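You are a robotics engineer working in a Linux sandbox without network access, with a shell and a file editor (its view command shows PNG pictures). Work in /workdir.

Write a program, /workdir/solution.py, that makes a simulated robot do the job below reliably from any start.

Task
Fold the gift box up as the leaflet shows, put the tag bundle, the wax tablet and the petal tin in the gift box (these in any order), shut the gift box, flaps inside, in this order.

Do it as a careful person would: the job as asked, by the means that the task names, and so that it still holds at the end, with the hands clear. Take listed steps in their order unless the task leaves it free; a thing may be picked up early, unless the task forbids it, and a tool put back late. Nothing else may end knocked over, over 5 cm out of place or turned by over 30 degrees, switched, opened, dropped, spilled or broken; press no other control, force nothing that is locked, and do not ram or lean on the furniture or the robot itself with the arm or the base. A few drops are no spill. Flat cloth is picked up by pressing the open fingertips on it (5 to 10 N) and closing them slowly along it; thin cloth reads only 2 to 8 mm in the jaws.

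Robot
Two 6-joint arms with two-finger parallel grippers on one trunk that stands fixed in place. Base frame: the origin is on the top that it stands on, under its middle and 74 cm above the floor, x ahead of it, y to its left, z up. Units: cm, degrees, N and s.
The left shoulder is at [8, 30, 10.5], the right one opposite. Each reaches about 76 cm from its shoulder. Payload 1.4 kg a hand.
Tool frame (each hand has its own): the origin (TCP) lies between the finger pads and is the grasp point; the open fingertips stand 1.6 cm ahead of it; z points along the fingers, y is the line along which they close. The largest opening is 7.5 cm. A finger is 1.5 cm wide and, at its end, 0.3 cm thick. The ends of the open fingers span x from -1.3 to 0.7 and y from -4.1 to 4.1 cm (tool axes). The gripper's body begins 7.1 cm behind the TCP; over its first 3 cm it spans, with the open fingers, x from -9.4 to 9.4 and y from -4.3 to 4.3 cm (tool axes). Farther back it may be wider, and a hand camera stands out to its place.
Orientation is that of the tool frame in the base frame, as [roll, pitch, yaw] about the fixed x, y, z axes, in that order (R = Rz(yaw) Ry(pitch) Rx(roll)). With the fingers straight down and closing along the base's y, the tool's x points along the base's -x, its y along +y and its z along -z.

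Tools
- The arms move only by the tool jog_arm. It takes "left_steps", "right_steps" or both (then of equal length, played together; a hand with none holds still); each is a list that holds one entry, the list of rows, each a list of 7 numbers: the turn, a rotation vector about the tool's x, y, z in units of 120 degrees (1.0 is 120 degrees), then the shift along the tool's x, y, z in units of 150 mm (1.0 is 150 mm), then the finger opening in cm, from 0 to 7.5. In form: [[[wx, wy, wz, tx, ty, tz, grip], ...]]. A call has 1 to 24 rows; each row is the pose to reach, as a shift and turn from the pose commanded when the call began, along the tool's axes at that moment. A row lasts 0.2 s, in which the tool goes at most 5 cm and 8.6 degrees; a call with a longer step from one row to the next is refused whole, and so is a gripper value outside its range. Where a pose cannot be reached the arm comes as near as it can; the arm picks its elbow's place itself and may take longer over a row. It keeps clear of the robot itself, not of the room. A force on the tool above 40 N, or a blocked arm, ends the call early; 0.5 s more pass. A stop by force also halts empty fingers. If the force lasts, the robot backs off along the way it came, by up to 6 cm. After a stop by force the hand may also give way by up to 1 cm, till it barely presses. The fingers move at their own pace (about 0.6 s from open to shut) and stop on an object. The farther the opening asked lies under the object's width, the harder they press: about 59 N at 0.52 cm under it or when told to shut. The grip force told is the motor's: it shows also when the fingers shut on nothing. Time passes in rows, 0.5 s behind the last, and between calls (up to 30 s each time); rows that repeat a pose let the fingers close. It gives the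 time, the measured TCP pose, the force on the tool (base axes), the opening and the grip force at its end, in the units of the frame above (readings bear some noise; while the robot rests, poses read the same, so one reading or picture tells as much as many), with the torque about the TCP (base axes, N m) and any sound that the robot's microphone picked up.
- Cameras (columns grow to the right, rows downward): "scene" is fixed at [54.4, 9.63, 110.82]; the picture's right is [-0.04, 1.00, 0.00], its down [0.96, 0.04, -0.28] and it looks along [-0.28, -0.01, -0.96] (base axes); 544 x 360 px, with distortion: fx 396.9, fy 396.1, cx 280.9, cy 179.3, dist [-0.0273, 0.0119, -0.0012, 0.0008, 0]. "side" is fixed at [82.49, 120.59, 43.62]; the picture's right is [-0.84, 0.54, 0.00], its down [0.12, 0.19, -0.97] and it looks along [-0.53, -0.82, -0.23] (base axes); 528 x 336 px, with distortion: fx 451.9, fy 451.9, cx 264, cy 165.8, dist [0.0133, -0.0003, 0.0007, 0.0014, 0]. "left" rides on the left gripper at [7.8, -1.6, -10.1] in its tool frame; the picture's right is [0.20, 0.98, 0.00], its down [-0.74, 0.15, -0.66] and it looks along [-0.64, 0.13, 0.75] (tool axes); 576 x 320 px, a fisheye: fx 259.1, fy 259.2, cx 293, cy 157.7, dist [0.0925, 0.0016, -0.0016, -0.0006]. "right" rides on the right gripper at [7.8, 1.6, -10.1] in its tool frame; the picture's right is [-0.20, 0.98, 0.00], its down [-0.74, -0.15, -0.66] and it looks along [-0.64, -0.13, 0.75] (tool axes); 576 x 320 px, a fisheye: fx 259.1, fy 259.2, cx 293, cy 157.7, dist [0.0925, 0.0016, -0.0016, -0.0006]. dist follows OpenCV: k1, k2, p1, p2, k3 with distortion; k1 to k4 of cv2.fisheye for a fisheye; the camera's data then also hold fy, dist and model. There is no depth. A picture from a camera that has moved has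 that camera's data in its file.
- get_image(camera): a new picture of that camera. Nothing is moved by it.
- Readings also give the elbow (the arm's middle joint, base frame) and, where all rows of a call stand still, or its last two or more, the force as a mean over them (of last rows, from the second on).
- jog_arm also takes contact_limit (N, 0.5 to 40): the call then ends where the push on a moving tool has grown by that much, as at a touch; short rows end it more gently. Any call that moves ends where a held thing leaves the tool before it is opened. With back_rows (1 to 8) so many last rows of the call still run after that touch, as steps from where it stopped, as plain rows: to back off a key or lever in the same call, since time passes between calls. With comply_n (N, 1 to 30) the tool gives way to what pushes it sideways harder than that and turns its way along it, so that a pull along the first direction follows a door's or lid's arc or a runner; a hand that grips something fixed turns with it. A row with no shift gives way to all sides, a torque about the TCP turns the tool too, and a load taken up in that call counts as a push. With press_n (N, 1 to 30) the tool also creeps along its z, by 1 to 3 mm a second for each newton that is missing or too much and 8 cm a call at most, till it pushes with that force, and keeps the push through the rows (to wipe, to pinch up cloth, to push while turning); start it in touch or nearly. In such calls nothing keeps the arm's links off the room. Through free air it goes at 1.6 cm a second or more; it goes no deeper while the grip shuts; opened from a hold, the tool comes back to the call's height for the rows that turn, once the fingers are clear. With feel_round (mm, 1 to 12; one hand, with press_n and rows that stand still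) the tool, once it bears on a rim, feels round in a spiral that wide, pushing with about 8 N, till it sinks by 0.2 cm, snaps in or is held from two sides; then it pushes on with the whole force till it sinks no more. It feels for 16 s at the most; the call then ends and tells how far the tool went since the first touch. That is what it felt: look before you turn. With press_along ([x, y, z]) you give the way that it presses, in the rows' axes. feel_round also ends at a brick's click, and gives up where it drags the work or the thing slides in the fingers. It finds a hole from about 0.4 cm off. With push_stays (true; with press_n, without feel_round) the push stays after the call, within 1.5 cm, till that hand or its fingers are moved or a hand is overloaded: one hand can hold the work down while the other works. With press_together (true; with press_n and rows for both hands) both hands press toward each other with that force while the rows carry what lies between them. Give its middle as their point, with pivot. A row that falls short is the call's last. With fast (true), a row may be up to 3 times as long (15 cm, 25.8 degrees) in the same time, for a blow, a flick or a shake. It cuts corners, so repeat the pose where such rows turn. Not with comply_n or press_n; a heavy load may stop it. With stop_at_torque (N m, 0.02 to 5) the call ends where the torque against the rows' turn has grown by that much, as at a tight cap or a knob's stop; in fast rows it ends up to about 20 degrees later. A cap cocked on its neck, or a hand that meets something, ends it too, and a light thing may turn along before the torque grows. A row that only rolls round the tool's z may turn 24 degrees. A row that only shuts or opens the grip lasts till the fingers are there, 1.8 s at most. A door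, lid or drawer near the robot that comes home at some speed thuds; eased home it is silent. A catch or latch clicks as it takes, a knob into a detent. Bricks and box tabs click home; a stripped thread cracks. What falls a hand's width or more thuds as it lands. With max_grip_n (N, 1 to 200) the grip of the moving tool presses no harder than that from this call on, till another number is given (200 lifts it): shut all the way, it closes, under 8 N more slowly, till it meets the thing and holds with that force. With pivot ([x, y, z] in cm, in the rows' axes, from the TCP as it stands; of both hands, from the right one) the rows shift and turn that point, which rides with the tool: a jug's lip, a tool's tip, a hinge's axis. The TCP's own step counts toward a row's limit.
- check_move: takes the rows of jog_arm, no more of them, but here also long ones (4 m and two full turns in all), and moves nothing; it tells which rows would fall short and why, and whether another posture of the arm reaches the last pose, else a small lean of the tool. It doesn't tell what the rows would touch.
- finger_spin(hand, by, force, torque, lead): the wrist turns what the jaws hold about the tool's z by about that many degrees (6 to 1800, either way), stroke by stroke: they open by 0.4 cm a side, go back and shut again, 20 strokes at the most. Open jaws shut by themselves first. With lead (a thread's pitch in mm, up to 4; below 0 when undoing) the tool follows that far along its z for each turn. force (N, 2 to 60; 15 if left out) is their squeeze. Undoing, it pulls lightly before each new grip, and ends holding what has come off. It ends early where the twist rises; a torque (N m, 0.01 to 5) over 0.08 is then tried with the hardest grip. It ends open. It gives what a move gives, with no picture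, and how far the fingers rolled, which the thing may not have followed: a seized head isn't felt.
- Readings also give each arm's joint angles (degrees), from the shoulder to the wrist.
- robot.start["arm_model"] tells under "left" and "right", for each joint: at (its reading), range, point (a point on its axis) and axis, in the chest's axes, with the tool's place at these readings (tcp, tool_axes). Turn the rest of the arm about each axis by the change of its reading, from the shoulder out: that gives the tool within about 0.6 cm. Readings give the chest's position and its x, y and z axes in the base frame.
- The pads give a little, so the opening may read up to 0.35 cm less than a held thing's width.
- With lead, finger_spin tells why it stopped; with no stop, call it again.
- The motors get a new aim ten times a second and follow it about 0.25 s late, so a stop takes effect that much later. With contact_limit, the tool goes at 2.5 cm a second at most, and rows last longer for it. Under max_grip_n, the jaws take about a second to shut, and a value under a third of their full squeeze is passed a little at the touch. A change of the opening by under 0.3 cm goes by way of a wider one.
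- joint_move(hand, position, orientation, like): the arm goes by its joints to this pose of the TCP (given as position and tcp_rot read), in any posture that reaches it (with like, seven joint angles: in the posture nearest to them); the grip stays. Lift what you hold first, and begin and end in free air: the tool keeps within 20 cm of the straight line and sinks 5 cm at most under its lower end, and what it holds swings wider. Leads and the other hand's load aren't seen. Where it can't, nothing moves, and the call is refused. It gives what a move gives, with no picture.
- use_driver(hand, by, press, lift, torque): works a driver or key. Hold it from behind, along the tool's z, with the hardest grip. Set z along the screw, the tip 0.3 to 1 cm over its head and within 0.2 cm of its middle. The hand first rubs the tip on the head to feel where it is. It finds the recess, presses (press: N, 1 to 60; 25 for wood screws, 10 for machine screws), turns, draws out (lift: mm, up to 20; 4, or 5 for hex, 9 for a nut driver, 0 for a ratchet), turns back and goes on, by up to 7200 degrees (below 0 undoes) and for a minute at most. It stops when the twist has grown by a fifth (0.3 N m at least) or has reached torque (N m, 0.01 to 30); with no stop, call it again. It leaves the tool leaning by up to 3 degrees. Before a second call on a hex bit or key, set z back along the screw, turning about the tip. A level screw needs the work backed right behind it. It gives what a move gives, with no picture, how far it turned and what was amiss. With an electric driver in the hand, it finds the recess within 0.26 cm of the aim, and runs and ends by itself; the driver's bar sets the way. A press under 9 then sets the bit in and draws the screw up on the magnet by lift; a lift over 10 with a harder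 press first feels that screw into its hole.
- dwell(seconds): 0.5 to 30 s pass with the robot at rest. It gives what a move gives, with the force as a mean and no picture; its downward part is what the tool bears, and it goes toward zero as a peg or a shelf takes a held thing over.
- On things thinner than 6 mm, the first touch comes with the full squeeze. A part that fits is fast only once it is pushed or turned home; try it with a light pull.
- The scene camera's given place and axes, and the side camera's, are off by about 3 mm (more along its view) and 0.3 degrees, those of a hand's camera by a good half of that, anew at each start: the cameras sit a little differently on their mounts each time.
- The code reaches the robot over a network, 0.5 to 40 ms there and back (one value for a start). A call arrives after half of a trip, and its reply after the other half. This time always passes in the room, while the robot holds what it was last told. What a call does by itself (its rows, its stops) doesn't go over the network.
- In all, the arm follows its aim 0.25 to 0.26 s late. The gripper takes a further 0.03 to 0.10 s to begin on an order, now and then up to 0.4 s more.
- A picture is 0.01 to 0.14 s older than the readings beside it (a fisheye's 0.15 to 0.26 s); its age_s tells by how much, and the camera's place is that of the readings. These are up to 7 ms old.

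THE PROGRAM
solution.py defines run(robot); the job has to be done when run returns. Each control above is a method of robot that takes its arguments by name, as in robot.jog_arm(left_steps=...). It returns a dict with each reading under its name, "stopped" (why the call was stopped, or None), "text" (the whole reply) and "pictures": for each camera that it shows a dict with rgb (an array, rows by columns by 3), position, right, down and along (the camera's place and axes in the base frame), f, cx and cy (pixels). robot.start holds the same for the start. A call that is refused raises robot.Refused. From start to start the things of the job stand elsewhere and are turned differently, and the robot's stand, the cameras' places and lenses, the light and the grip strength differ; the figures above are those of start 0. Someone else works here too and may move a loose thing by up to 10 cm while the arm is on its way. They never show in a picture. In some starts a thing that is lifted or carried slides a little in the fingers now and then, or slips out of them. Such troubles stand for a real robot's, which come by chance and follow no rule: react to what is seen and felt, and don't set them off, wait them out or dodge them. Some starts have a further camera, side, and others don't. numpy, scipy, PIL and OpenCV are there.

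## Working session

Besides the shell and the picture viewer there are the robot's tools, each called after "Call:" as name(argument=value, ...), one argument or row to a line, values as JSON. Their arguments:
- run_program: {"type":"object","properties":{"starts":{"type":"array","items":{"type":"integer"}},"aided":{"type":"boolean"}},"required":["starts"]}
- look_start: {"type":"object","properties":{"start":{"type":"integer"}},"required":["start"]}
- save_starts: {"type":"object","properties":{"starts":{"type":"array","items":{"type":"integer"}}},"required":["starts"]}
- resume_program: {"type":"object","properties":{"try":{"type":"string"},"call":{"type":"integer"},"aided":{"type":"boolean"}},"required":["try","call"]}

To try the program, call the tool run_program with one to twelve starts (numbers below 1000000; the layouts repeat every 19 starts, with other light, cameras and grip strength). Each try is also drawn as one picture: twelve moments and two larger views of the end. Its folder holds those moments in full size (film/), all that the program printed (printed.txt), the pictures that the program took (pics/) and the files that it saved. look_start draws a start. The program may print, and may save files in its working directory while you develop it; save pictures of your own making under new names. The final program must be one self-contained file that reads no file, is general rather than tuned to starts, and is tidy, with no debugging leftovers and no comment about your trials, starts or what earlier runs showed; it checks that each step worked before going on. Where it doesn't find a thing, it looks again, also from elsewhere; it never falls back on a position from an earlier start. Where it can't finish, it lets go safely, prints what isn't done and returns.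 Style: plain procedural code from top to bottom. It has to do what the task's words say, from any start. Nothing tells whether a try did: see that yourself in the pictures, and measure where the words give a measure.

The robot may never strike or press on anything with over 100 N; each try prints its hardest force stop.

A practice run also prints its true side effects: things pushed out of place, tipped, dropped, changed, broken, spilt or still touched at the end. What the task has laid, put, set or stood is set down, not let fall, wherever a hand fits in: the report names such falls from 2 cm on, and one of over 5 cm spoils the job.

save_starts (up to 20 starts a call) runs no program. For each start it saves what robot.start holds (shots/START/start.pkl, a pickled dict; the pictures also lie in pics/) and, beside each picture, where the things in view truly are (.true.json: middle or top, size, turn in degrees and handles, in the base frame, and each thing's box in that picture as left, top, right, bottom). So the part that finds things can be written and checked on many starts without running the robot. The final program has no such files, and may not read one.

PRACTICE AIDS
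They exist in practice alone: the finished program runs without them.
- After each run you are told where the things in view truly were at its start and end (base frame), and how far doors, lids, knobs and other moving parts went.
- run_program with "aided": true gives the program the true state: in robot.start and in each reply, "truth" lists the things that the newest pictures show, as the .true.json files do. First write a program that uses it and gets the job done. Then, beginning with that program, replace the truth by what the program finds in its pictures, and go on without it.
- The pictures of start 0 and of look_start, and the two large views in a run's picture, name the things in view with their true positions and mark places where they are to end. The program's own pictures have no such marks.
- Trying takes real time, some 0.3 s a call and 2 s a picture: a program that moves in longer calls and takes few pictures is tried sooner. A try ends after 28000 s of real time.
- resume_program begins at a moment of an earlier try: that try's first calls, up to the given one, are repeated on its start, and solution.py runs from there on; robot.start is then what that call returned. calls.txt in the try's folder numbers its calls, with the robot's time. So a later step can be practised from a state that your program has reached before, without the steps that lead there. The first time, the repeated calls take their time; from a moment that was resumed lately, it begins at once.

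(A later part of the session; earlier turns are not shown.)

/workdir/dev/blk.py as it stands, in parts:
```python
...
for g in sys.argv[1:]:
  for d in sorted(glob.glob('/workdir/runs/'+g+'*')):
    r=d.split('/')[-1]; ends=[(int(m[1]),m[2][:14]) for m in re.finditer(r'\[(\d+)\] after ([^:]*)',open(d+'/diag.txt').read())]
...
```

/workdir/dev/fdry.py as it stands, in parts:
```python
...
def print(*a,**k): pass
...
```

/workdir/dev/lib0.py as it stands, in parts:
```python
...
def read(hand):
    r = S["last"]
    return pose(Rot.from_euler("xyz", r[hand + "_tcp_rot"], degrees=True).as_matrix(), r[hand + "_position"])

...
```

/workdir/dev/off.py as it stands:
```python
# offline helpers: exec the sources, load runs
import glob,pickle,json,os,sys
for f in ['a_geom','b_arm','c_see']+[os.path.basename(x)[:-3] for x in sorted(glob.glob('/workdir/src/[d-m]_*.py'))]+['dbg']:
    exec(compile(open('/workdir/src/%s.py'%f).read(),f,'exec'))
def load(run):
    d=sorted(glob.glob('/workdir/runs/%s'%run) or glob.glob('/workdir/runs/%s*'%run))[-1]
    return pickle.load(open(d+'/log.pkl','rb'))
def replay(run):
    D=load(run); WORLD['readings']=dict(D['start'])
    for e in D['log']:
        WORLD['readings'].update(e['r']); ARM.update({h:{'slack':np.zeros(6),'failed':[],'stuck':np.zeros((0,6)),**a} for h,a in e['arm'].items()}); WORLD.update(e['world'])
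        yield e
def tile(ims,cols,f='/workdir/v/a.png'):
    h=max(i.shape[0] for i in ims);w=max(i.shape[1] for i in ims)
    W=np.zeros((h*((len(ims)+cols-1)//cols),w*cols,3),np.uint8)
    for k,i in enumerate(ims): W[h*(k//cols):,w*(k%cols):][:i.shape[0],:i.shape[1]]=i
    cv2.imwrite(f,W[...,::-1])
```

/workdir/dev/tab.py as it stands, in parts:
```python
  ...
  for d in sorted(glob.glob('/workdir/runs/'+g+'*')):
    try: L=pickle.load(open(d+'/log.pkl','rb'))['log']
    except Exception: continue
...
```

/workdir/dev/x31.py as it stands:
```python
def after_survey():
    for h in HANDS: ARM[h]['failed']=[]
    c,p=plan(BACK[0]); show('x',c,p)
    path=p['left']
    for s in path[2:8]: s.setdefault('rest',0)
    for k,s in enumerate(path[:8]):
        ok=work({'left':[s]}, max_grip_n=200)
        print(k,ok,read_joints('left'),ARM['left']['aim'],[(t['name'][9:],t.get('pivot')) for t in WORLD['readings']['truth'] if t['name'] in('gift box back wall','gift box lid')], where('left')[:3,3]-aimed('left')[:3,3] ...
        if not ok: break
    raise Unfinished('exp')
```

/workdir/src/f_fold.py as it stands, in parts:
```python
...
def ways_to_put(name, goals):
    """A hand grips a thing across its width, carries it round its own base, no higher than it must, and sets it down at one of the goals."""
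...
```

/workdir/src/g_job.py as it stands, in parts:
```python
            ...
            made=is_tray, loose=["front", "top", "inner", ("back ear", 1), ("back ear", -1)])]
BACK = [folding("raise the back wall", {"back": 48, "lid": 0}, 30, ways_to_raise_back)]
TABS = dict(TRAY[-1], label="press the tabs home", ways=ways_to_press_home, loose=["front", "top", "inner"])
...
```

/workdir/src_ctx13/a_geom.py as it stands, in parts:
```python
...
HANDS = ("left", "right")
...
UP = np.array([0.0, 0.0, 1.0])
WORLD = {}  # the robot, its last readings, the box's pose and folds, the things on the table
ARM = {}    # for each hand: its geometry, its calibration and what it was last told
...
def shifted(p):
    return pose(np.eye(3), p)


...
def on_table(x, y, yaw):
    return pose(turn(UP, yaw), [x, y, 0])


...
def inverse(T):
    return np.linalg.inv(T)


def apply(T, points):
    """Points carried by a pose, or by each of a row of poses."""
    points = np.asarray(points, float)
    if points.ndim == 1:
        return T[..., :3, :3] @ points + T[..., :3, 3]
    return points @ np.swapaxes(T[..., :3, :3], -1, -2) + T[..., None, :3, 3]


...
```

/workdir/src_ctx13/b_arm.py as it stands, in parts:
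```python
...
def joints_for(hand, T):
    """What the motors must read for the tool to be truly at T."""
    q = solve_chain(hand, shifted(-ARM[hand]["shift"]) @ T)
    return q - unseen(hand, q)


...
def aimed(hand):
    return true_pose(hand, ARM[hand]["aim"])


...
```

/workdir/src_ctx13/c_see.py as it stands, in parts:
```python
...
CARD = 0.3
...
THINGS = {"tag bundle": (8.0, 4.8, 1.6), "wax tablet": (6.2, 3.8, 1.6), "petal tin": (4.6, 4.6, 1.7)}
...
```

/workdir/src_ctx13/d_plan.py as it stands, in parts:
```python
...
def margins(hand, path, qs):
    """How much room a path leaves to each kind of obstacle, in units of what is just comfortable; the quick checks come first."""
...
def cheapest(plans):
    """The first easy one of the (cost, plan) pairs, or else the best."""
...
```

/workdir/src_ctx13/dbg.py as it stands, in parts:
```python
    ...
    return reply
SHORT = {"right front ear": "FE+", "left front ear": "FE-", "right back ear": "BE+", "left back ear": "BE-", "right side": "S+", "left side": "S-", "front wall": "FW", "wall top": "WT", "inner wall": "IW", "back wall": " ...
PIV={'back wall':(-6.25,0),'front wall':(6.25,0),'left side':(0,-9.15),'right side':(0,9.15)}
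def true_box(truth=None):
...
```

```bash
cd /workdir; cat runs/073_start79/diag.txt | sed -E 's/(FE|S|W)[+-]=[0-9]+ ?//g; s/([ (-])0\.([0-9])/\1.\2/g; s/ the / /g' | grep -n "" | sed -n '/PLAN crease/,$p' | cut -c1-150 | head -70
```

```text
137:PLAN crease front wall's top 2.44 | l az-90 dip45 cam90 joints 1.1 fingers .6 | r az7 dip62 cam-173 | gap 3.5
138:   resync right [-.82 -.07 -.26 -.06 -1.36 -.07]
139:[267] see  .97 sll(-.1 -.1 .0) slr(-.2 -.1 -.1) ERR box(-.04 -.07 -.3)
140:[269]   3: FW=80 WT=3 IW=3 | l tip(6.1 4.9 7.1) d(-.5 .0 .6) F(5 -1 4) w2.06
141:[270]   4: FW=86 IW=1 | l tip(6.1 4.9 7.0) d(-.4 .0 .5) F(3 4 9) w0.20
142:[271]   5: FW=91 WT=8 IW=7 | l tip(5.0 4.9 6.9) d(-.8 .0 .5) F(5 -4 10) w0.20
143:[272]   6: WT=20 IW=13 | l tip(4.2 4.9 6.3) d(-.9 -.0 .1) F(2 2 12) w0.20
144:[273]   7: FW=88 WT=40 | l tip(3.8 4.8 6.0) d(-.7 -.2 .2) F(1 4 12) w0.19
145:[274]   8: FW=79 WT=51 | l tip(4.6 4.9 6.0) d(-.5 -.1 .3) F(-3 -2 9) w0.19
146:[275]   9: FW=68 WT=63 | l tip(5.5 5.0 5.8) d(-.2 -.1 .2) F(-3 -3 7) w0.19
147:[276]   10: FW=57 WT=75 | l tip(6.2 5.0 5.4) d(-.2 -.1 .1) F(-4 -1 6) w0.19
148:[278]   13: tilt1 FW=50 WT=50 IW=2 | l tip(8.4 4.9 6.3) d(.3 -.0 .5) F(-3 5 0) w0.22
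149:[279]   14: FW=51 WT=47 | l tip(8.2 4.9 6.3) d(.1 -.0 .5) F(1 -2 1) w1.96
150:[280]   15: | l tip(7.8 8.4 9.4) d(.3 .3 .4) F(-2 -2 -3) w1.96
151:[286] see WT,IW .96 WT=41 IW=9 sll(-.0 -.1 .3) slr(-.3 -.1 -.5) ERR box(-.07 -.11 -.4) IW 9/1 WT 41/47
152:[286] after crease front wall's top: BE+=82 BE-=77 FW=51 WT=47 IW=1
153:PLAN lock inner wall 1.81 | l az-90 dip78 cam90 palm 1.1 | r az13 dip50 cam-114 lag 1.0 | gap 2.2
154:[291] see  .96 sll(-.2 -.2 .1) slr(-.1 -.3 -.0) ERR box(-.02 -.19 -.8) IW 9/1 WT 41/47
155:[293]   4: box(.1 .2 .6) FW=83 WT=56 | l tip(6.8 .1 6.7) d(-.4 .4 -.1) F(5 -6 2) w5.00
156:[294]   5: box(.1 .2 .6) FW=92 WT=61 IW=7 | l tip(5.4 .2 5.9) d(-.3 .4 .1) F(5 -6 4) w4.98
157:[295]   6: box(.1 .2 .7) WT=79 IW=11 | l tip(5.0 .2 4.6) d(-.0 .4 -.2) F(3 -0 8) w4.57
158:[296]   7: box(.1 .2 .7) WT=98 IW=14 | l tip(4.8 .2 3.5) d(-.1 .4 -.2) F(1 -1 10) w3.65
159:[297]   8: box(.1 .2 .7) | l tip(4.8 .2 3.4) d(-.1 .5 .0) F(-2 6 6) w3.35
160:[298]   9: box(.1 .2 .7) IW=34 | l tip(4.6 .2 2.3) d(-.3 .4 -.5) F(-1 1 8) w3.25
161:   [299] stopped in row 2 (left hand): held thing left tool; commanded pose is now measured one
162:[300]   10: box(.1 .2 .9) FW=91 IW=50 | l tip(4.8 .1 1.4) d(-.1 .4 -.5) F(-3 2 7) w2.78
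163:   [301] stopped in row 1 (left hand): held thing left tool; commanded pose is now measured one
164:[302]   11: box(.2 .2 .8) FW=88 WT=91 IW=66 | l tip(5.1 -.1 1.3) d(-.1 .2 -.1) F(-2 6 1) w2.27
165:[303]   12: box(.2 .2 .8) FW=90 WT=86 IW=76 | l tip(5.1 -.1 1.4) d(-.3 .2 .3) F(0 -0 5) w1.92
166:[304]   13: box(.2 .2 .8) WT=70 IW=111 | l tip(5.8 .0 1.4) d(.1 .3 .2) F(-3 5 2) w0.88
167:[305]   14: box(.2 .2 .8) | l tip(5.6 -.1 1.3) d(.2 .2 .1) F(2 0 4) w0.88
168:[306]   15: box(.2 .2 .7) | l tip(5.8 .0 1.4) d(-.3 .3 .2) F(-5 6 1) w0.88
169:[307]   16: box(.2 .2 .7) IW=109 | l tip(5.5 -.1 1.4) d(-.2 .2 .2) F(-1 4 -0) w0.99
170:   [308] heard: click, click; stopped in row 4 (right hand): arm was blocked; commanded pose is now measured one
171:   [309] stopped in row 4 (right hand): arm was blocked; commanded pose is now measured one
172:[309]   17: box(.2 .2 .7) WT=82 IW=98 | l tip(5.7 -.0 .8) d(.0 .0 .0) F(-1 -0 3) w0.90
173:   FAILED
174:   resync right [ .26  .1   .53  1.21  1.81 -1.11]
175:   share .07
176:   share .22
177:   share .21
178:   share .25
179:[321] see UNSEEN FW,WT,IW,BE+,BE- .01 FW=51 WT=41 IW=9 BE+=82 BE-=78 sll(.3 .0 .0) slr(-.0 -.0 -.1) ERR box(-15.14 9.52 -49.4) IW 9/98 FW 51/90 WT
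180:   [322] heard: thud
181:   share .00
182:   share .23
183:   share .18
184:   share .13
185:[340] see UNSEEN FW,WT,IW,BE+,BE- .00 FW=51 WT=41 IW=9 BE+=82 BE-=78 ERR box(24.75 20.59 -164.8)
186:   share .00
187:   share .22
188:   share .13
189:   share .13
190:[359] see UNSEEN FW,WT,IW,BE+,BE- .00 FW=51 WT=41 IW=9 BE+=82 BE-=78 ERR box(24.75 20.59 -164.8)
191:[359] after lock inner wall: box(29.3 13.4 164.8)
192:Not done: could not see what came of trying to lock inner wall.
193:cpu 615 calls 359 time 1083
```

```bash
cd /workdir; cat > dev/lid.py <<'E'
# lid.py GLOBS : lid + back wall angle through the end of shutting
import glob,sys,pickle
for g in sys.argv[1:]:
  for d in sorted(glob.glob('/workdir/runs/'+g+'*')):
    try: L=pickle.load(open(d+'/log.pkl','rb'))['log']
    except Exception: continue
    out=''; last=None; t0=None; T={}
    for e in L:
        T.update({x['name'][9:]:x.get('now') for x in e['r'].get('truth',[])})
        if T.get('lid',0)>70 and T.get('back wall',0)>70:
            v=T['lid']+T['back wall']; t0=t0 or e['r']['time']
            if last is None or abs(v-last)>0.7 or e is L[-1]: out+=' %d:%.0f'%(e['r']['time']-t0,v); last=v
    if out: print(d[-11:].replace('start',''),'WT%.0f'%T['wall top'],'flap0 %.0f'%[e['world']['folds']['flap'] for e in L if e['world']['folds']['lid']<40][-1],out)
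E
python3 dev/lid.py 073 066 059
```

```text
Traceback (most recent call last):
  File "/workdir/dev/lid.py", line 12, in <module>
    if last is None or abs(v-last)>0.7 or e is L[-1]: out+=' %d:%.0f'%(e['r']['time']-t0,v); last=v
                                                                       ~~~~~~^^^^^^^^
KeyError: 'time'
```

```bash
cd /workdir; sed -i "s/^        T.update/        e['r'].setdefault('time',T.get('t',0)); T['t']=e['r']['time']; T.update/" dev/lid.py; python3 dev/lid.py 073 066 059; python3 - <<'E'
import pickle
L=pickle.load(open('/workdir/runs/073_start79/log.pkl','rb'))['log']
for e in L[304:319]:
    r=e['r']
    if 'left_width' in r:
        t={x['name']:x for x in r.get('truth',[])}
        print(e['n'],r['left_position'],r['left_width'],'g%.2f'%e['arm']['left']['grip'],r['left_finger_force'],'|',r['right_position'],r['right_wrist_force'],t.get('gift box',{}).get('centre'))
E
```

```text
305 [35.71, 12.85, 3.01] 0.88 g0.20 25.3 | [29.04, 4.48, 1.41] [-1.9, -3.3, 24.8] [31.6, 8.6, 0.1]
306 [35.87, 13.04, 3.02] 0.88 g0.20 25.2 | [29.04, 4.48, 1.41] [-1.8, -4.1, 24.0] [31.6, 8.6, 0.1]
307 [35.76, 12.82, 3.03] 0.99 g0.87 11.1 | [29.05, 4.49, 1.41] [-1.5, -3.7, 24.8] [31.6, 8.6, 0.1]
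308 [35.8, 12.95, 2.49] 0.9 g0.87 9.4 | [29.74, 4.84, 2.48] [-0.3, -1.7, 6.1] [31.6, 8.6, 0.1]
309 [35.79, 12.93, 2.44] 0.9 g0.87 8.3 | [29.76, 4.86, 2.52] [-1.0, -1.5, 5.9] [31.6, 8.6, 0.1]
310 [35.81, 12.93, 2.47] 0.9 g0.87 8.7 | [29.81, 4.91, 2.62] [1.0, -1.3, 3.4] [31.6, 8.6, 0.2]
311 [35.79, 12.87, 2.46] 0.9 g0.90 8.6 | [29.81, 4.91, 2.62] [-0.6, -1.0, 4.5] [31.6, 8.6, 0.2]
312 [36.05, 15.78, 9.04] 1.25 g0.90 26.1 | [30.92, 7.76, 6.45] [-2.1, -2.4, 9.5] [32.6, 11.9, 5.1]
313 [36.06, 15.79, 9.08] 1.25 g0.90 26.1 | [30.95, 7.71, 6.4] [-2.5, -2.5, 10.9] [32.6, 11.9, 5.2]
314 [36.08, 15.79, 9.1] 1.25 g0.90 26.8 | [30.97, 7.71, 6.42] [-2.8, -1.4, 11.4] [32.6, 11.9, 5.2]
315 [34.61, 13.92, 10.96] 0.98 g0.90 11.0 | [27.01, 1.79, 10.48] [0.5, 0.7, -3.0] [30.3, 9.4, 8.3]
318 [40.06, 29.63, 20.7] 0.92 g0.90 8.9 | [26.87, 0.93, 10.22] [1.1, 0.1, -1.3] [40.9, 23.6, 18.3]
319 [40.06, 29.66, 20.8] 0.92 g0.90 8.6 | [40.77, -29.97, 17.85] [-6.0, 1.0, -4.2] [40.9, 23.6, 18.5]Traceback (most recent call last):
  File "/workdir/dev/lid.py", line 12, in <module>
    if last is None or abs(v-last)>0.7 or e is L[-1]: out+=' %d:%.0f'%(e['r']['time']-t0,v); last=v
                                                                       ~~~~~~~~~~~~~~^~~
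TypeError: unsupported operand type(s) for -: 'NoneType' and 'float'
```

View /workdir/runs/073_start75/film.png

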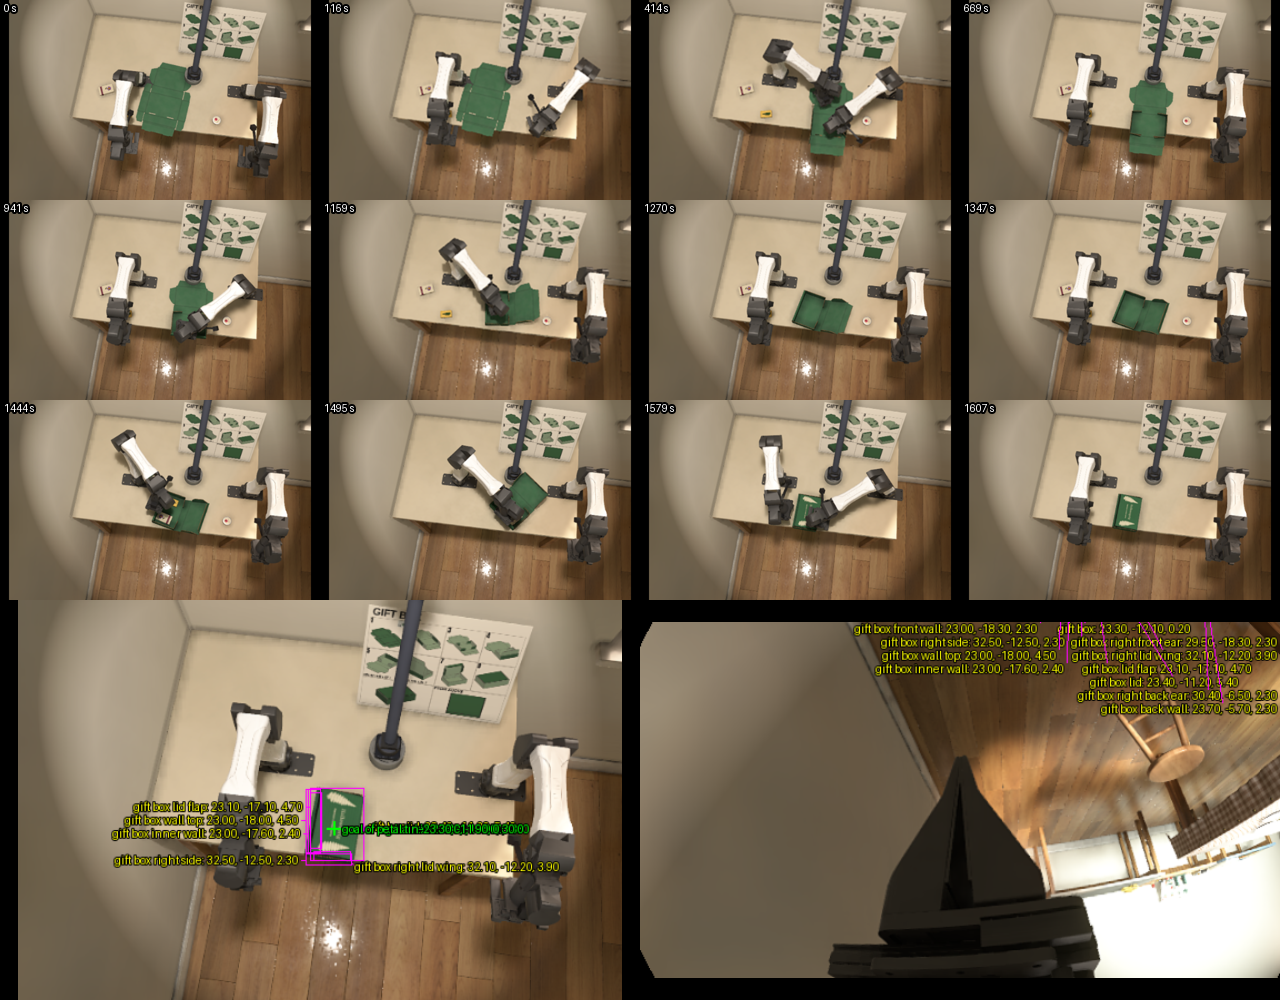

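```bash
cd /workdir; sed -i "s/e\['r'\].setdefault('time',T.get('t',0));/e['r']['time']=e['r'].get('time') or T.get('t',0);/" dev/lid.py; python3 dev/lid.py 073 066 059; cat dev/blk.py; python3 dev/blk.py 073 | tail -20
```

```text
exec(open('/workdir/dev/off.py').read())
R=[]
for g in sys.argv[1:]:
  for d in sorted(glob.glob('/workdir/runs/'+g+'*')):
    r=d.split('/')[-1]; ends=[(int(m[1]),m[2][:14]) for m in re.finditer(r'\[(\d+)\] after ([^:]*)',open(d+'/diag.txt').read())]
    cur={h:None for h in HANDS}
    for e in replay(r):
        lab=next((l for n,l in ends if n>=e['n']),'?')
        for h in HANDS:
            if h+'_wrist_force' not in e['r']: continue
            if ARM[h]['push'][2]<-21 and ARM[h]['grip']<0.4:
                q=ARM[h]['aim']; lag=lag_for(h,q[None],[ARM[h]['push']])[0]
                T=chain(h,q+lag+ARM[h]['lead'])[0]; m=between(read_pose(h),T); p=between(chain(h,q)[0],chain(h,q+lag)[0])
                b='(%s hand): the arm was blocked'%h in e['r']['text']
                if cur[h] is None: cur[h]=dict(r=r[:3]+r[-3:],n=e['n'],lab=lab[:8],h=h[0],pp=np.linalg.norm(p[:3]),pr=np.linalg.norm(p[3:]),lag=lag.round(0),mp=0,mr=0,b=0,F=0); R.append(cur[h])
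                c=cur[h]; c['mp']=max(c['mp'],np.linalg.norm(m[:3])); c['mr']=max(c['mr'],np.linalg.norm(m[3:])); c['b']+=b; c['F']=max(c['F'],np.linalg.norm(e['r'][h+'_wrist_force']))
            else: cur[h]=None
R.sort(key=lambda c:-c['mr'])
for k,c in enumerate(R):
    if k<14 or c['b']: print(k,c['r'],c['n'],c['lab'],c['h'],'plan %.1f %.1f meas %.1f %.1f F%.0f'%(c['pp'],c['pr'],c['mp'],c['mr'],c['F']),c['lag'],'B'*c['b'])
print(len(R))
import collections
S=collections.defaultdict(list)
for c in R: S[c['lab']].append((c['pp'],c['pr']))
for k,v in S.items(): print(k,len(v),np.percentile(v,[10,50,90,100],axis=0).T.round(1).tolist())
3 073t88 413 press th l plan 12.3 27.0 meas 11.5 24.8 F26 [ 0.  6.  6. 12. 12. -3.] 
4 073t88 292 press th l plan 12.2 26.8 meas 11.5 24.4 F24 [ 0.  6.  6. 12. 12. -3.] 
5 073t88 322 press th l plan 12.3 27.0 meas 11.5 24.3 F25 [ 0.  6.  6. 12. 12. -3.] 
6 073t88 230 crease t r plan 13.0 25.5 meas 12.1 23.7 F24 [ 0.  7.  5. 13. -1.  0.] 
7 073t79 268 crease t r plan 11.8 23.2 meas 11.3 21.8 F25 [ 0.  7.  5. 11. -0.  0.] 
8 073t80 156 turn an  r plan 10.9 22.8 meas 10.7 21.7 F28 [ 0.  4.  5. 13.  1.  2.] 
9 073t87 305 press th r plan 11.1 22.6 meas 10.4 20.6 F28 [ 0.  8.  6.  6. 13. -3.] 
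10 073t82 246 lock the r plan 8.9 19.1 meas 9.7 20.6 F29 [  0.   5.   4.   6. -13.   3.] 
11 073t73 273 lock the r plan 8.8 19.0 meas 9.5 20.5 F26 [  0.   5.   4.   6. -13.   3.] 
12 073t86 283 press th l plan 11.2 22.5 meas 10.5 20.3 F26 [ 0.  8.  6.  5. 14. -3.] 
13 073t88 208 raise th r plan 11.4 21.6 meas 10.8 20.3 F25 [ 0.  7.  5.  9. -2.  2.] 
199
lock the 12 [[8.6, 9.0, 13.0, 13.6], [18.0, 19.1, 25.6, 26.3]]
turn an  48 [[4.6, 6.9, 9.6, 12.7], [8.9, 14.5, 20.5, 26.5]]
press th 56 [[3.4, 8.6, 10.8, 12.3], [3.6, 16.7, 21.7, 27.0]]
crease t 12 [[7.7, 8.6, 11.6, 13.0], [15.9, 17.8, 22.9, 25.5]]
raise th 12 [[6.6, 7.1, 10.4, 11.4], [13.0, 14.0, 19.9, 21.6]]
turn a w 22 [[5.5, 6.7, 7.7, 8.9], [10.8, 13.5, 15.9, 18.8]]
turn the 11 [[3.9, 4.1, 7.8, 10.2], [7.3, 8.1, 16.3, 18.4]]
raise a  26 [[5.8, 6.4, 7.9, 9.1], [11.2, 12.7, 15.4, 17.2]]Traceback (most recent call last):
  File "/workdir/dev/lid.py", line 12, in <module>
    if last is None or abs(v-last)>0.7 or e is L[-1]: out+=' %d:%.0f'%(e['r']['time']-t0,v); last=v
                                                                       ~~~~~~~~~~~~~~^~~
TypeError: unsupported operand type(s) for -: 'NoneType' and 'float'
```

```bash
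cd /workdir; cat > dev/lid.py <<'E'
# lid.py GLOBS : lid + back wall angle through the end of shutting
import glob,sys,pickle
for g in sys.argv[1:]:
  for d in sorted(glob.glob('/workdir/runs/'+g+'*')):
    try: L=pickle.load(open(d+'/log.pkl','rb'))['log']
    except Exception: continue
    out=''; last=None; t0=None; T={}; t=0
    for e in L:
        t=e['r'].get('time') or t
        T.update({x['name'][9:]:x.get('now') for x in e['r'].get('truth',[])})
        if T.get('lid',0)<10: f0=(T.get('flap') or T.get('lid flap',0),T.get('left lid wing',0),T.get('right lid wing',0))
        if T.get('lid',0)>80 and T.get('back wall',0)>70:
            v=T['lid']+T['back wall']; t0=t0 or t
            if last is None or abs(v-last)>0.7 or e is L[-1]: out+=' %d:%.0f'%(t-t0,v); last=v
    if out: print(d[-11:].replace('start',''),'WT%.0f'%T['wall top'],'f%.0f w%.0f/%.0f'%f0,out)
E
python3 dev/lid.py 073 066 059;  python3 dev/blk.py 073 | head -3
```

```text
073_73 WT85 f73 w85/85  0:170 0:173 9:183 41:180 48:180
073_74 WT86 f73 w85/85  0:175 29:171 33:173 34:175 62:175
073_75 WT87 f72 w85/86  0:175 7:171 11:172 12:175 25:174 30:175 48:170 63:170
073_78 WT88 f73 w85/85  0:174 6:178 12:180 13:183 16:181 22:183 54:180 62:180
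073_80 WT86 f72 w85/85  0:169 3:175 41:172 48:172
073_82 WT88 f72 w85/86  0:175 3:175 42:171 49:171
073_86 WT84 f73 w85/86  0:177 4:183 37:179 43:179
073_87 WT85 f71 w85/85  0:176 5:181 12:183 56:179 63:179
073_88 WT84 f72 w86/84  0:174 3:176 9:179 15:182 16:183 56:179 63:179
073_89 WT88 f72 w85/85  0:181 6:183 38:179 45:179
073_91 WT88 f74 w85/85  0:170 3:175 40:173 47:173
066_57 WT81 f73 w85/86  0:178 4:183 36:180 44:180
066_58 WT78 f72 w85/85  0:180 5:183 37:179 44:179
066_60 WT79 f71 w85/85  0:167 2:175 7:183 39:180 46:180
066_62 WT81 f73 w85/85  0:167 0:169 3:170 9:183 41:182 48:182
066_64 WT81 f72 w86/85  0:175 41:174 48:174
066_65 WT84 f74 w85/85  0:172 0:175 48:175
066_66 WT74 f73 w85/85  0:170 0:173 3:174 9:176 14:178 15:182 16:183 64:180 71:180
066_67 WT89 f73 w85/84  0:168 0:172 3:176 42:174 49:174
066_71 WT82 f74 w86/85  0:170 0:175 8:183 41:179 48:179
066_72 WT82 f74 w84/85  0:180 5:183 37:179 44:179
059_40 WT76 f73 w85/85  0:173 0:176 11:173 16:176 17:181 18:183 60:180 67:180
059_42 WT77 f74 w85/85  0:171 3:173 9:183 42:178 49:178
059_49 WT76 f72 w85/86  0:169 0:170 3:177 10:183 42:179 49:179
059_51 WT78 f73 w85/85  0:181 6:183 38:180 45:180
059_52 WT44 f0 w0/0  0:176 0:183 36:182 67:184
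059_54 WT76 f73 w85/85  0:177 6:183 39:179 46:179
059_55 WT82 f73 w86/85  0:169 0:174 11:175 67:175
059_56 WT79 f74 w85/85  0:179 6:183 38:180 45:180
0 073t79 292 lock the r plan 13.4 26.2 meas 14.6 28.3 F25 [ 0.  6.  5. 16. -3.  2.] BB
1 073t88 255 lock the r plan 13.6 26.3 meas 14.1 26.7 F23 [ 0.  5.  5. 16. -5.  3.] 
2 073t88 186 turn an  r plan 12.7 26.5 meas 12.4 25.7 F27 [ 0.  4.  5. 17. -7.  3.] 
```

```bash
cd /workdir; cat > dev/inb.py <<'E'
# inb.py GLOBS : where the things lie in the box after each step
exec(open('/workdir/dev/off.py').read())
for g in sys.argv[1:]:
  for d in sorted(glob.glob('/workdir/runs/'+g+'*')):
    r=d.split('/')[-1]; ends={int(m[1]):m[2] for m in re.finditer(r'\[(\d+)\] after ([^:]*)',open(d+'/diag.txt').read())}
    out={n:'' for n in THINGS}; last={}; T={}; aim={}
    for e in replay(r):
        T.update({x['name']:x for x in e['r'].get('truth',[])})
        for h in HANDS:
            if abs(ARM[h]['push'][2]+2)<0.01: aim=(inverse(WORLD['box'])@aimed(h))
        if e['n'] in ends:
            B=true_box()
            for n in THINGS:
                if n in T:
                    p=apply(inverse(B),T[n]['centre'])
                    if abs(p[0])<6 and abs(p[1])<9 and (n not in last or np.abs(p-last[n]).max()>0.2) and n in [x['name'] for x in e['r']['truth']]:
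                        if n not in last: out[n]+=' aim(%.1f %.1f) see(%.1f %.1f)'%(*apply(aim,[-0.25,0,1])[:2],*apply(inverse(WORLD['box']),WORLD['things'][n][:3,3])[:2])
                        out[n]+=' %s(%.1f %.1f%s)'%(ends[e['n']][0],p[0],p[1],' up' if p[2]>1.4 else ''); last[n]=p
    if last: print(r[:3]+r[-2:],'%.0f'%(T['gift box lid']['now']+T['gift box back wall']['now']),' |'.join(n[:3]+v for n,v in out.items()))
E
python3 dev/inb.py 073 066 | sed -E 's/([ (-])0\.([0-9])/\1.\2/g'; grep -n "^PANELS" -B8 -A22 src/c_see.py; grep -n "^THINGS" src/*.py; grep -n "def filling" -A10 src/*.py
```

```text
07373 180 tag aim(.7 4.6) see(-.2 5.0) p(1.7 4.4 up) m(1.4 4.1) m(.6 3.1) |wax aim(1.2 -5.3) see(-.2 -5.5) p(1.9 -5.4) m(2.3 -5.8) m(1.6 -6.6) |pet aim(-.2 -.9) see(-.2 -.9) p(.2 -1.0) m(.7 -2.0)
07374 175 tag aim(.7 4.6) see(-.2 5.0) p(1.4 4.6) |wax aim(-.2 -5.5) see(-.2 -5.5) p(-.1 -5.2) |pet aim(-.2 -.5) see(-.2 -.5) p(-.5 -.2)
07375 170 tag aim(.7 4.6) see(-.2 5.0) p(1.2 4.8) |wax aim(-.2 -5.5) see(-.2 -5.5) p(.1 -5.1) |pet aim(-.2 -.3) see(-.2 -.3) p(-.1 .1)
07378 180 tag aim(.7 4.6) see(-.2 5.0) p(.8 4.5) |wax aim(1.2 -5.3) see(-.2 -5.5) p(1.1 -5.4) |pet aim(-.2 -.6) see(-.2 -.6) p(-.1 -.7)
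07380 172 tag aim(.7 4.6) see(-.2 5.0) p(.8 5.1) m(1.1 5.1) |wax aim(1.2 -5.3) see(-.2 -5.5) p(1.2 -4.5) m(1.4 -4.5) |pet aim(-.2 .2) see(-.2 .1) p(-.5 .6 up)
07382 171 tag aim(.7 4.6) see(-.2 5.0) p(1.3 4.6) |wax aim(-.2 -5.5) see(-.2 -5.5) p(-.2 -5.3) |pet aim(-.2 -.5) see(-.2 -.5) p(-.2 -.5)
07386 179 tag aim(.7 4.6) see(-.2 5.0) p(1.0 4.5) |wax aim(-.2 -5.5) see(-.2 -5.5) p(.6 -5.4) |pet aim(-.2 -.6) see(-.2 -.6) p(-1.0 .1 up)
07387 179 tag aim(.7 4.6) see(-.2 5.0) p(.5 4.5) |wax aim(1.2 -5.3) see(-.2 -5.5) p(1.4 -5.3) |pet aim(-.2 -.6) see(-.2 -.6) p(-.1 -.3)
07388 179 tag aim(.7 4.6) see(-.2 5.0) p(.4 4.7) |wax aim(-.2 -5.5) see(-.2 -5.5) p(-.0 -5.4) s(.2 -5.4) |pet aim(-.2 -.6) see(-.2 -.6) p(-.0 -.5)
07389 179 tag aim(.7 4.6) see(-.2 5.0) p(.9 4.5) |wax aim(-.2 -5.5) see(-.2 -5.5) p(1.0 -5.4) s(1.1 -5.6) |pet aim(-.2 -.7) see(-.2 -.7) p(.4 -1.4)
07391 173 tag aim(.7 4.6) see(-.2 5.0) p(1.1 4.3) p(1.0 4.5) |wax aim(1.2 -5.3) see(-.2 -5.5) p(1.0 -5.2) |pet aim(-.2 -.7) see(-.2 -.7) p(-.8 .1 up) s(-.7 -.2)
06657 180 tag aim(.7 4.6) see(-.2 5.0) p(.8 4.6) |wax aim(1.2 -5.3) see(-.2 -5.5) p(1.2 -5.2) s(1.4 -5.2) |pet aim(-.2 -.4) see(-.2 -.4) p(-.4 -.2)
06658 179 tag aim(.7 4.6) see(-.2 5.0) p(.8 5.0) |wax aim(-.2 -5.5) see(-.2 -5.5) p(-.4 -4.9) |pet aim(-.2 -.1) see(-.2 -.1) p(.4 -.3)
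06660 180 tag aim(.7 4.6) see(-.2 5.0) p(.4 4.4) |wax aim(-.2 -5.5) see(-.2 -5.5) p(-.5 -5.5) |pet aim(-.2 -.7) see(-.2 -.7) p(-.1 -.5)
06662 182 tag aim(.7 4.6) see(-.2 5.0) p(.7 4.7) |wax aim(-.2 -5.5) see(-.2 -5.5) p(.2 -5.4) s(.4 -5.4) |pet aim(-.2 -.4) see(-.2 -.4) p(-.8 .0)
06664 174 tag aim(.7 4.6) see(-.2 5.0) p(1.2 4.6) |wax aim(1.2 -5.3) see(-.2 -5.5) p(1.7 -5.3) |pet aim(-.2 -.6) see(-.2 -.6) p(-.1 -.8)
06665 175 tag aim(.7 4.6) see(-.2 5.0) p(1.2 4.8) |wax aim(-.2 -5.5) see(-.2 -5.5) p(-.0 -5.5) |pet aim(-.2 -.6) see(-.2 -.6) p(.0 -.5)
06666 180 tag aim(.7 4.6) see(-.2 5.0) p(1.0 4.6) |wax aim(-.2 -5.5) see(-.2 -5.5) p(.2 -5.1) |pet aim(-.2 -.4) see(-.2 -.4) p(-.7 -.3)
06667 174 tag aim(.7 4.6) see(-.2 5.0) p(1.1 4.2) |wax aim(1.2 -5.3) see(-.2 -5.5) p(1.2 -5.5) |pet aim(-.2 -.8) see(-.2 -.8) p(-.5 -.4)
06671 179 tag aim(.7 4.6) see(-.2 5.0) p(.9 4.6) m(1.1 4.6) |wax aim(1.2 -5.3) see(-.2 -5.5) p(1.1 -5.2) |pet aim(-.2 -.4) see(-.2 -.4) p(-.7 .6 up) m(-.7 .3 up) s(-.7 .0)
06672 179 tag aim(.7 4.6) see(-.2 5.0) p(.9 4.2) |wax aim(-.2 -5.5) see(-.2 -5.5) p(-.6 -4.5) |pet aim(-.2 -.4) see(-.2 -.4) p(-.7 -.2 up) s(-.7 -.4 up)
33-            ("back ear", ("side", s), (-5.9, 0), (0, 1), [(-5.9, 9.6), (-5.9, 13.2), (-9, 13.2), (-10.8, 12.2), (-10.8, 9.6)]),
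34-            ("wing", "lid", (0, 8.7 * s), (s, 0),
35-             [(-11.1, 8.7), (-11.8, 10.1), (-13.3, 11.35), (-15.2, 12.08), (-20.1, 12.08), (-21.25, 8.7)]),
36-        ):
37-            panels[name, s] = (parent, point, axis, [(x, y * s) for x, y in outline])
38-    return panels
39-
40-
41:PANELS = cut_pattern()
42-
43-
44-def panel_poses(folds):
45-    poses = {}
46-    for name, (parent, point, axis, _) in PANELS.items():
47-        poses[name] = poses.get(parent, np.eye(4)) @ about([*point, CARD / 2], [*axis, 0], folds.get(name, 0))
48-    return poses
49-
50-
51-def panel_map():
52-    """The flat blank at a pixel a millimetre, with its origin in the middle: the number of the panel there, or -1."""
53-    numbers = np.full((641, 641), -1, np.int32)
54-    for number, panel in enumerate(PANELS.values()):
55-        cv2.fillPoly(numbers, [np.int32(np.round(np.array(panel[3]) * 160 + 5120))], number, shift=4)
56-    return numbers
57-
58-
59-def panel_at(x, y):
60-    return PANEL_MAP[tuple((np.clip(10 * part, -320, 320) + 320.5).astype(int) for part in (y, x))]
61-
62-
63-def rim_points():
src/c_see.py:7:THINGS = {"tag bundle": (8.0, 4.8, 1.6), "wax tablet": (6.2, 3.8, 1.6), "petal tin": (4.6, 4.6, 1.7)}
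src/d_plan.py:97:def filling(name):
src/d_plan.py-98-    """Balls that fill a thing, in its own frame."""
src/d_plan.py-99-    length, width, height = THINGS[name]
src/d_plan.py-100-    spots = [(x, y) for x in np.linspace(-1, 1, 5) * (length / 2 - 0.9) for y in np.linspace(-1, 1, 3) * (width / 2 - 0.9)]
src/d_plan.py-101-    return np.array([[x, y, height - 0.9, 1.0] for x, y in spots if length > width or np.hypot(x, y) < width / 2 - 0.6])
src/d_plan.py-102-
src/d_plan.py-103-
src/d_plan.py-104-def box_gap(shape, balls):
src/d_plan.py-105-    return min(9, (shape[0].query(balls[:, :3], distance_upper_bound=9)[0] - balls[:, 3]).min())
src/d_plan.py-106-
src/d_plan.py-107-
```

```bash
cd /workdir; sed -n 1,200p src/d_plan.py
```

```text
# ---------------------------------------------------------------- keeping clear

EASY, IMPOSSIBLE = 2.2, 10.0  # costs of plans
TABLE_DEPTH = 62
SWEEP = np.array([1, 1, 1, 0.7, 0.6, 0.4])  # how far a degree of each joint takes the hand, as against the first

# Balls (x, y, z, radius) that fill a finger (y from its pad outward) and the rest of a hand, in the tool's frame.
FINGER = np.array([[-0.1, 0.2, 1.1, 0.5], [-0.6, 0.3, -0.2, 0.8], [-0.5, 0.5, -1.8, 1.0], [-2.2, 0.5, -1.9, 1.0],
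                   [-0.8, 1.0, -4.2, 1.4], [-3.6, 0.9, -3.8, 1.3], [-6.0, 0.7, -5.1, 1.3], [-8.5, 0.5, -5.9, 1.2],
                   [-1.0, 0.6, -6.3, 1.6]])
PALM = np.array([[-0.6, -3, -8, 1.5], [-0.6, 3, -8, 1.5], [-0.6, 0, -8, 1.5], [-8, -3, -8, 1.5], [-8, 3, -8, 1.5],
                 [-8, 0, -8.3, 1.8], [-4.4, -3, -8, 1.5], [-4.4, 3, -8, 1.5], [-4.4, 0, -10.5, 3], [-4.4, 0, -13.5, 3],
                 [-4.4, 0, -16.7, 3.6], [1, 0, -11.3, 0.9], [3.2, 0, -11.3, 1.1], [5.5, 0, -11.3, 1.3]])
MAST = np.array([[0, 0, 1.5, 4.7], [0, 0, 6, 3.2]] + [[-0.243 * z, 0, 8 + z, 1.5] for z in range(2, 50, 3)])
# Balls that fill the shoulder, upper arm, forearm and wrist in the square posture, from the arm's foot.
LINKS = [np.array([[x, 0, z, radius] for x, z, radius in balls]) for balls in (
    [(2, 10, 4.2)], [(2, z, 3.5) for z in (16, 21, 26, 31)],
    [(2, 37, 4.5), (3, 42.5, 5.4), (7, 43, 4), (11, 43, 3.5), (15, 43, 3.5), (19, 43, 3.5), (23, 43, 4), (26.5, 43, 4.3)],
    [(30.5, 38, 3.6), (30.5, 35.5, 3.3), (33.8, 35.5, 3.7)])]


def carried(T, balls):
    centres = apply(T, balls[..., :3])
    return np.concatenate([centres, np.broadcast_to(balls[..., 3:], centres.shape[:-1] + (1,))], -1)


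def hand_balls(hand, grip):
    """The fingers' balls, from the tips back and in pairs, then the rest of the hand's."""
    fingers = np.stack([FINGER, FINGER * [1, -1, 1, 1]], 1).reshape(-1, 4)
    shut = np.vstack([fingers, PALM, [8.25, -1.9 * SIDE[hand], -10.8, 1.7]])
    outward = np.zeros_like(shut)
    outward[:len(fingers), 1] = np.sign(fingers[:, 1]) / 2
    return shut + np.multiply.outer(grip, outward)


def arm_balls(hand, q, grip, truly=True):
    """Balls that fill the hand and then the arm, where they truly are or where the motors think they are."""
    links, foot = link_motions(hand, q + truly * unseen(hand, q)), np.r_[ARM[hand]["points"][0, :2], 0, 0]
    balls = np.concatenate([carried(links[-1] @ ARM[hand]["tool"], hand_balls(hand, grip))]
                           + [carried(T, own + foot) for T, own in zip(links, LINKS)], -2)
    return balls + truly * np.r_[ARM[hand]["shift"], 0]


HAND = 2 * len(FINGER) + len(PALM) + 1
# How much larger each of an arm's balls is taken to be when the robot keeps clear of itself.
SHYNESS = np.repeat([0, 0.7, 0, -0.5, 0.8, -0.7, -0.9, -0.5, -1.5, -0.4], [12, 6, 10, 4, 1, 1, 4, 5, 5, 1])


def gap(a, b):
    """The least distance between two sets of balls."""
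    a, b = np.reshape(a, (-1, 4)), np.reshape(b, (-1, 4))
    return (cdist(a[:, :3], b[:, :3]) - a[:, 3:] - b[:, 3]).min(initial=99.0)


def plates():
    """Balls that fill the arms' feet and the plates that they stand on."""
    return [[*(ARM[hand]["points"][0][:2] + [0, y]), 3, 3.1] for hand in HANDS for y in np.linspace(-7.3, 7.3, 5)]


def self_gap(hand, q, grip):
    """The least gap between an arm and the rest of the robot."""
    balls = arm_balls(hand, np.atleast_2d(q), grip, False)
    balls[..., 3] += SHYNESS
    own = np.linalg.norm(balls[:, :HAND, None, :3] - balls[:, None, HAND:HAND + 10, :3], axis=3)
    return min(gap(balls, MAST), gap(balls[:, :HAND], plates()), (own - balls[:, :HAND, None, 3] - balls[:, None, HAND:HAND + 10, 3]).min())


def box_points(box, folds):
    """Points all over the card, panel by panel."""
    poses = panel_poses(folds)
    return {name: apply(box @ poses[name], GRIDS[name]) for name in PANELS}


def box_shape(changes=None, touched=(), box=None):
    """The box, with some folds changed, as an obstacle: all of it for a hand, less the touched panels for its fingers."""
    points = box_points(WORLD["box"] if box is None else box, {**WORLD["folds"], **(changes or {})})
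    untouched = [points[name] for name in points if name not in touched]
    return cKDTree(np.vstack(list(points.values()))), np.vstack(untouched + [-99 * UP])


def swept(folds, touched=()):
    """The shape that the box sweeps on its way through folds."""
    shapes = [box_shape(each, touched) for each in folds]
    return cKDTree(np.unique(np.vstack([tree.data for tree, _ in shapes]), axis=0)), np.unique(np.vstack([rest for _, rest in shapes]), axis=0)


def finger_gap(T, grip, points):
    x, y, z = apply(inverse(T), points).T
    y = np.abs(y) - grip / 2
    thickness = np.minimum(0.76 - 0.29 * z, 2.2)
    slope = 0.75 * (z - np.interp(x, [-9.4, -6, -4, -2, -0.7, 0.7], [-5, -3.9, -2.4, 0, 1.6, 3.4]))
    return np.max([-y, y - thickness, x - 0.6, -9.4 - x, z - 1.6, -7.1 - z, slope], axis=0).min()


def filling(name):
    """Balls that fill a thing, in its own frame."""
    length, width, height = THINGS[name]
    spots = [(x, y) for x in np.linspace(-1, 1, 5) * (length / 2 - 0.9) for y in np.linspace(-1, 1, 3) * (width / 2 - 0.9)]
    return np.array([[x, y, height - 0.9, 1.0] for x, y in spots if length > width or np.hypot(x, y) < width / 2 - 0.6])


def box_gap(shape, balls):
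    return min(9, (shape[0].query(balls[:, :3], distance_upper_bound=9)[0] - balls[:, 3]).min())


def margins(hand, path, qs):
    """How much room a path leaves to each kind of obstacle, in units of what is just comfortable; the quick checks come first."""
    grip, thing = np.array([point["grip"] for point in path]), path[0].get("thing")
    yield "joints", min(room(hand, qs).min() - 2, 100 - np.abs(np.diff(qs, axis=0)).max(initial=0)) / 8
    yield "stuck", cdist(qs * SWEEP, ARM[hand]["stuck"] * SWEEP).min(initial=99) / 6 - 1
    balls = arm_balls(hand, qs, grip)
    ahead, aside, height = np.moveaxis(apply(inverse(WORLD["table"]), balls[..., :3]), -1, 0)
    yield "table", (np.maximum(ahead, height) - balls[..., 3])[:, 4:HAND].min() / 0.7
    behind, right, left = WORLD["bounds"]
    yield "walls", (np.min([ahead + height / 2 - behind, ahead + TABLE_DEPTH, aside - right, left - aside], axis=0) - balls[..., 3]).min()
    told = qs + lag_for(hand, qs, [point["push"] for point in path])
    yield "lag", min(room(hand, told).min() / 2, 1 + (MOST_LAG - np.abs((told - qs)[:, 1:4].sum(1)).max()) / 3)
    yield "itself", (self_gap(hand, told, np.maximum(grip, np.r_[0, grip[:-1]])) - 1.3) / 1.5
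    others = np.vstack([plates()[2::5], *(carried(T, filling(name)) for name, T in WORLD["things"].items() if name != thing)])
    yield "things", gap(balls[:, :HAND], others) / 0.8
    shaped = [(point, own[len(FINGER) * 2:]) for point, own in zip(path, balls) if "shape" in point]
    yield "palm", min([box_gap(point["shape"], own) for point, own in shaped] + [9])
    yield "fingers", min([finger_gap(point["pose"], point["grip"], point["shape"][1]) for point, _ in shaped] + [9]) / 0.4
    loads = [(point["shape"], carried(point["load"], filling(thing))) for point in path if "load" in point]
    yield "load", min([min(box_gap(shape, load), gap(load, [*MAST, *others]) / 4) for shape, load in loads] + [9]) / 0.3


def strain(margin):
    return np.exp(-max(margin, -3)) + (np.exp(-10 * margin) if margin > 0 else IMPOSSIBLE + 2)


def path_joints(hand, path):
    return joints_for(hand, np.array([point["pose"] for point in path]))


def is_near(T, point):
    D = T - point["pose"]
    return np.linalg.norm(D[:3, 3]) < 2.5 and np.linalg.norm(D[:3, :3]) < 0.25


def shortlist(hand, options, count):
    """The best few of the possible (cost, path) options, with what they cost once their lack of room is counted.
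    One like a try that has failed counts as dearer."""
    best, failed = [], [WORLD["box"] @ T for T in ARM[hand]["failed"]]
    options = [(cost + sum(0.5 for T in failed if len(path) > 1 and is_near(T, path[0])), path) for cost, path in options]
    for cost, path in sorted(options, key=lambda option: option[0]):
        limit = best[-1][0] if len(best) == count else IMPOSSIBLE
        if cost > limit:
            break
        for _, margin in margins(hand, path, path_joints(hand, path)):
            cost += strain(margin)
            if cost > limit:
                break
        else:
            best = sorted(best + [(cost, path)], key=lambda option: option[0])[:count]
    return best


def both_ways(hand, path):
    """An arm's balls at each stop of a path: where they truly are, and where the motors are told to be."""
    qs, grip = path_joints(hand, path), np.array([point["grip"] for point in path])
    return np.array([arm_balls(hand, qs, grip), arm_balls(hand, qs + lag_for(hand, qs, [point["push"] for point in path]), grip, False)])


def arms_gap(first, second):
    """The least gap between two arms; paths of the same length are run side by side."""
    if first.shape == second.shape:
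        return min(gap(a, b) for a, b in zip(np.concatenate(first), np.concatenate(second)))
    return min(gap(a, b) for a, b in zip(first, second))


def choose(options):
    """The pair of paths, one of each hand's options, that leaves most room, and its cost."""
    lists, best = [], (np.inf, None)
    for hand, count in zip(options, (24, 150)):
        lists.append([(cost, path, both_ways(hand, path)) for cost, path in shortlist(hand, options[hand], count)])
        if not lists[-1]:
            return best
    for first, second in sorted(itertools.product(*lists), key=lambda pair: pair[0][0] + pair[1][0]):
        if first[0] + second[0] > best[0] - 0.1:
            break
        cost = first[0] + second[0] + strain((arms_gap(first[2], second[2]) - 1) / 2)
        if cost < best[0]:
            best = (cost, dict(zip(options, (first[1], second[1]))))
    return best


def cheapest(plans):
    """The first easy one of the (cost, plan) pairs, or else the best."""
    best = (np.inf, None)
    for count, plan in enumerate(plans):
        best = min(best, plan, key=lambda option: option[0])
        if best[0] < min(EASY + 0.15 * count, IMPOSSIBLE):
            break
    return best


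def detours(first, last, is_free):
```

```bash
cd /workdir; export OMP_NUM_THREADS=1 OPENBLAS_NUM_THREADS=1; cat > dev/slot.py <<'E'
exec(open('/workdir/dev/off.py').read())
name=[n for n in THINGS if n.startswith(sys.argv[1])][0]; places=eval(sys.argv[2])
for g in sys.argv[3:]:
  for d in sorted(glob.glob('/workdir/runs/'+g+'*')):
    r=d.split('/')[-1]; txt=open(d+'/diag.txt').read()
    m=re.search(r'PLAN put the %s in \d\.\d+ .*\n(?:   .*\n)*\[(\d+)\] see'%name,txt)
    if not m: continue
    for e in replay(r):
        if e['n']>=int(m[1]): break
    for h in HANDS: ARM[h]['failed']=[]
    out=r[-2:]
    for p in places:
        c,paths=cheapest(map(choose,ways_to_put(name,[(0,WORLD['box']@shifted(CARD*UP)@on_table(*p))])))
        out+=' | %.1f'%c
        if paths:
            h=next(iter(paths)); qs=joints_for(h,np.array([x['pose'] for x in paths[h]]))
            out+=''.join(' %s%.1f'%(k[:2],v) for k,v in margins(h,paths[h],qs) if v<1.0)
    print(out,flush=True)
E
python3 dev/slot.py tag "[(0.7,4.6,0),(-0.4,4.6,0),(-0.4,5,0)]" 073 > /tmp/a.txt & python3 dev/slot.py wax "[(1.2,-5.3,0),(-0.4,-5.1,0),(-0.4,-5.5,0)]" 073; wait; cat /tmp/a.txt
```

```text
73 | 1.0 fi1.0 | 1.0 | 1.4 fi0.5
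74 | 1.1 fi1.0 | 1.0 | 1.4 fi0.5
75 | 1.2 fi1.0 | 1.1 | 1.5 fi0.5
78 | 2.0 it0.6 fi0.9 | 1.9 it0.6 | 2.3 it0.6 fi0.4
80 | 1.1 fi1.0 | 1.0 | 1.4 fi0.5
82 | 2.2 wa0.8 it0.6 fi0.9 | 1.8 wa0.8 | 2.2 wa0.8 fi0.4
86 | 1.9 wa0.5 fi1.0 | 2.0 wa0.3 | 2.4 wa0.3 fi0.5
87 | 1.1 fi1.0 | 1.2 | 1.5 fi0.5
88 | 1.0 fi0.9 | 1.1 fi0.9 | 1.4 fi0.5
89 | 1.2 fi1.0 | 1.1 | 1.5 fi0.5
91 | 1.2 fi1.0 | 1.2 | 1.5 fi0.5
73 | 1.4 it0.8 | 1.4 it0.8 | 1.8 it0.8 fi0.5
74 | 0.9 | 1.0 | 1.4 fi0.5
75 | 1.3 | 1.3 | 1.7 fi0.5
78 | 1.0 | 1.0 | 1.4 fi0.5
80 | 0.9 | 0.9 | 1.3 fi0.5
82 | 0.8 | 0.9 | 1.3 fi0.5
86 | 1.0 | 1.0 | 1.4 fi0.5
87 | 1.0 | 1.2 | 1.5 fi0.5
88 | 1.2 | 1.2 | 1.6 fi0.4
89 | 0.9 | 1.0 | 1.4 fi0.5
91 | 1.0 | 1.1 | 1.5 fi0.5
```

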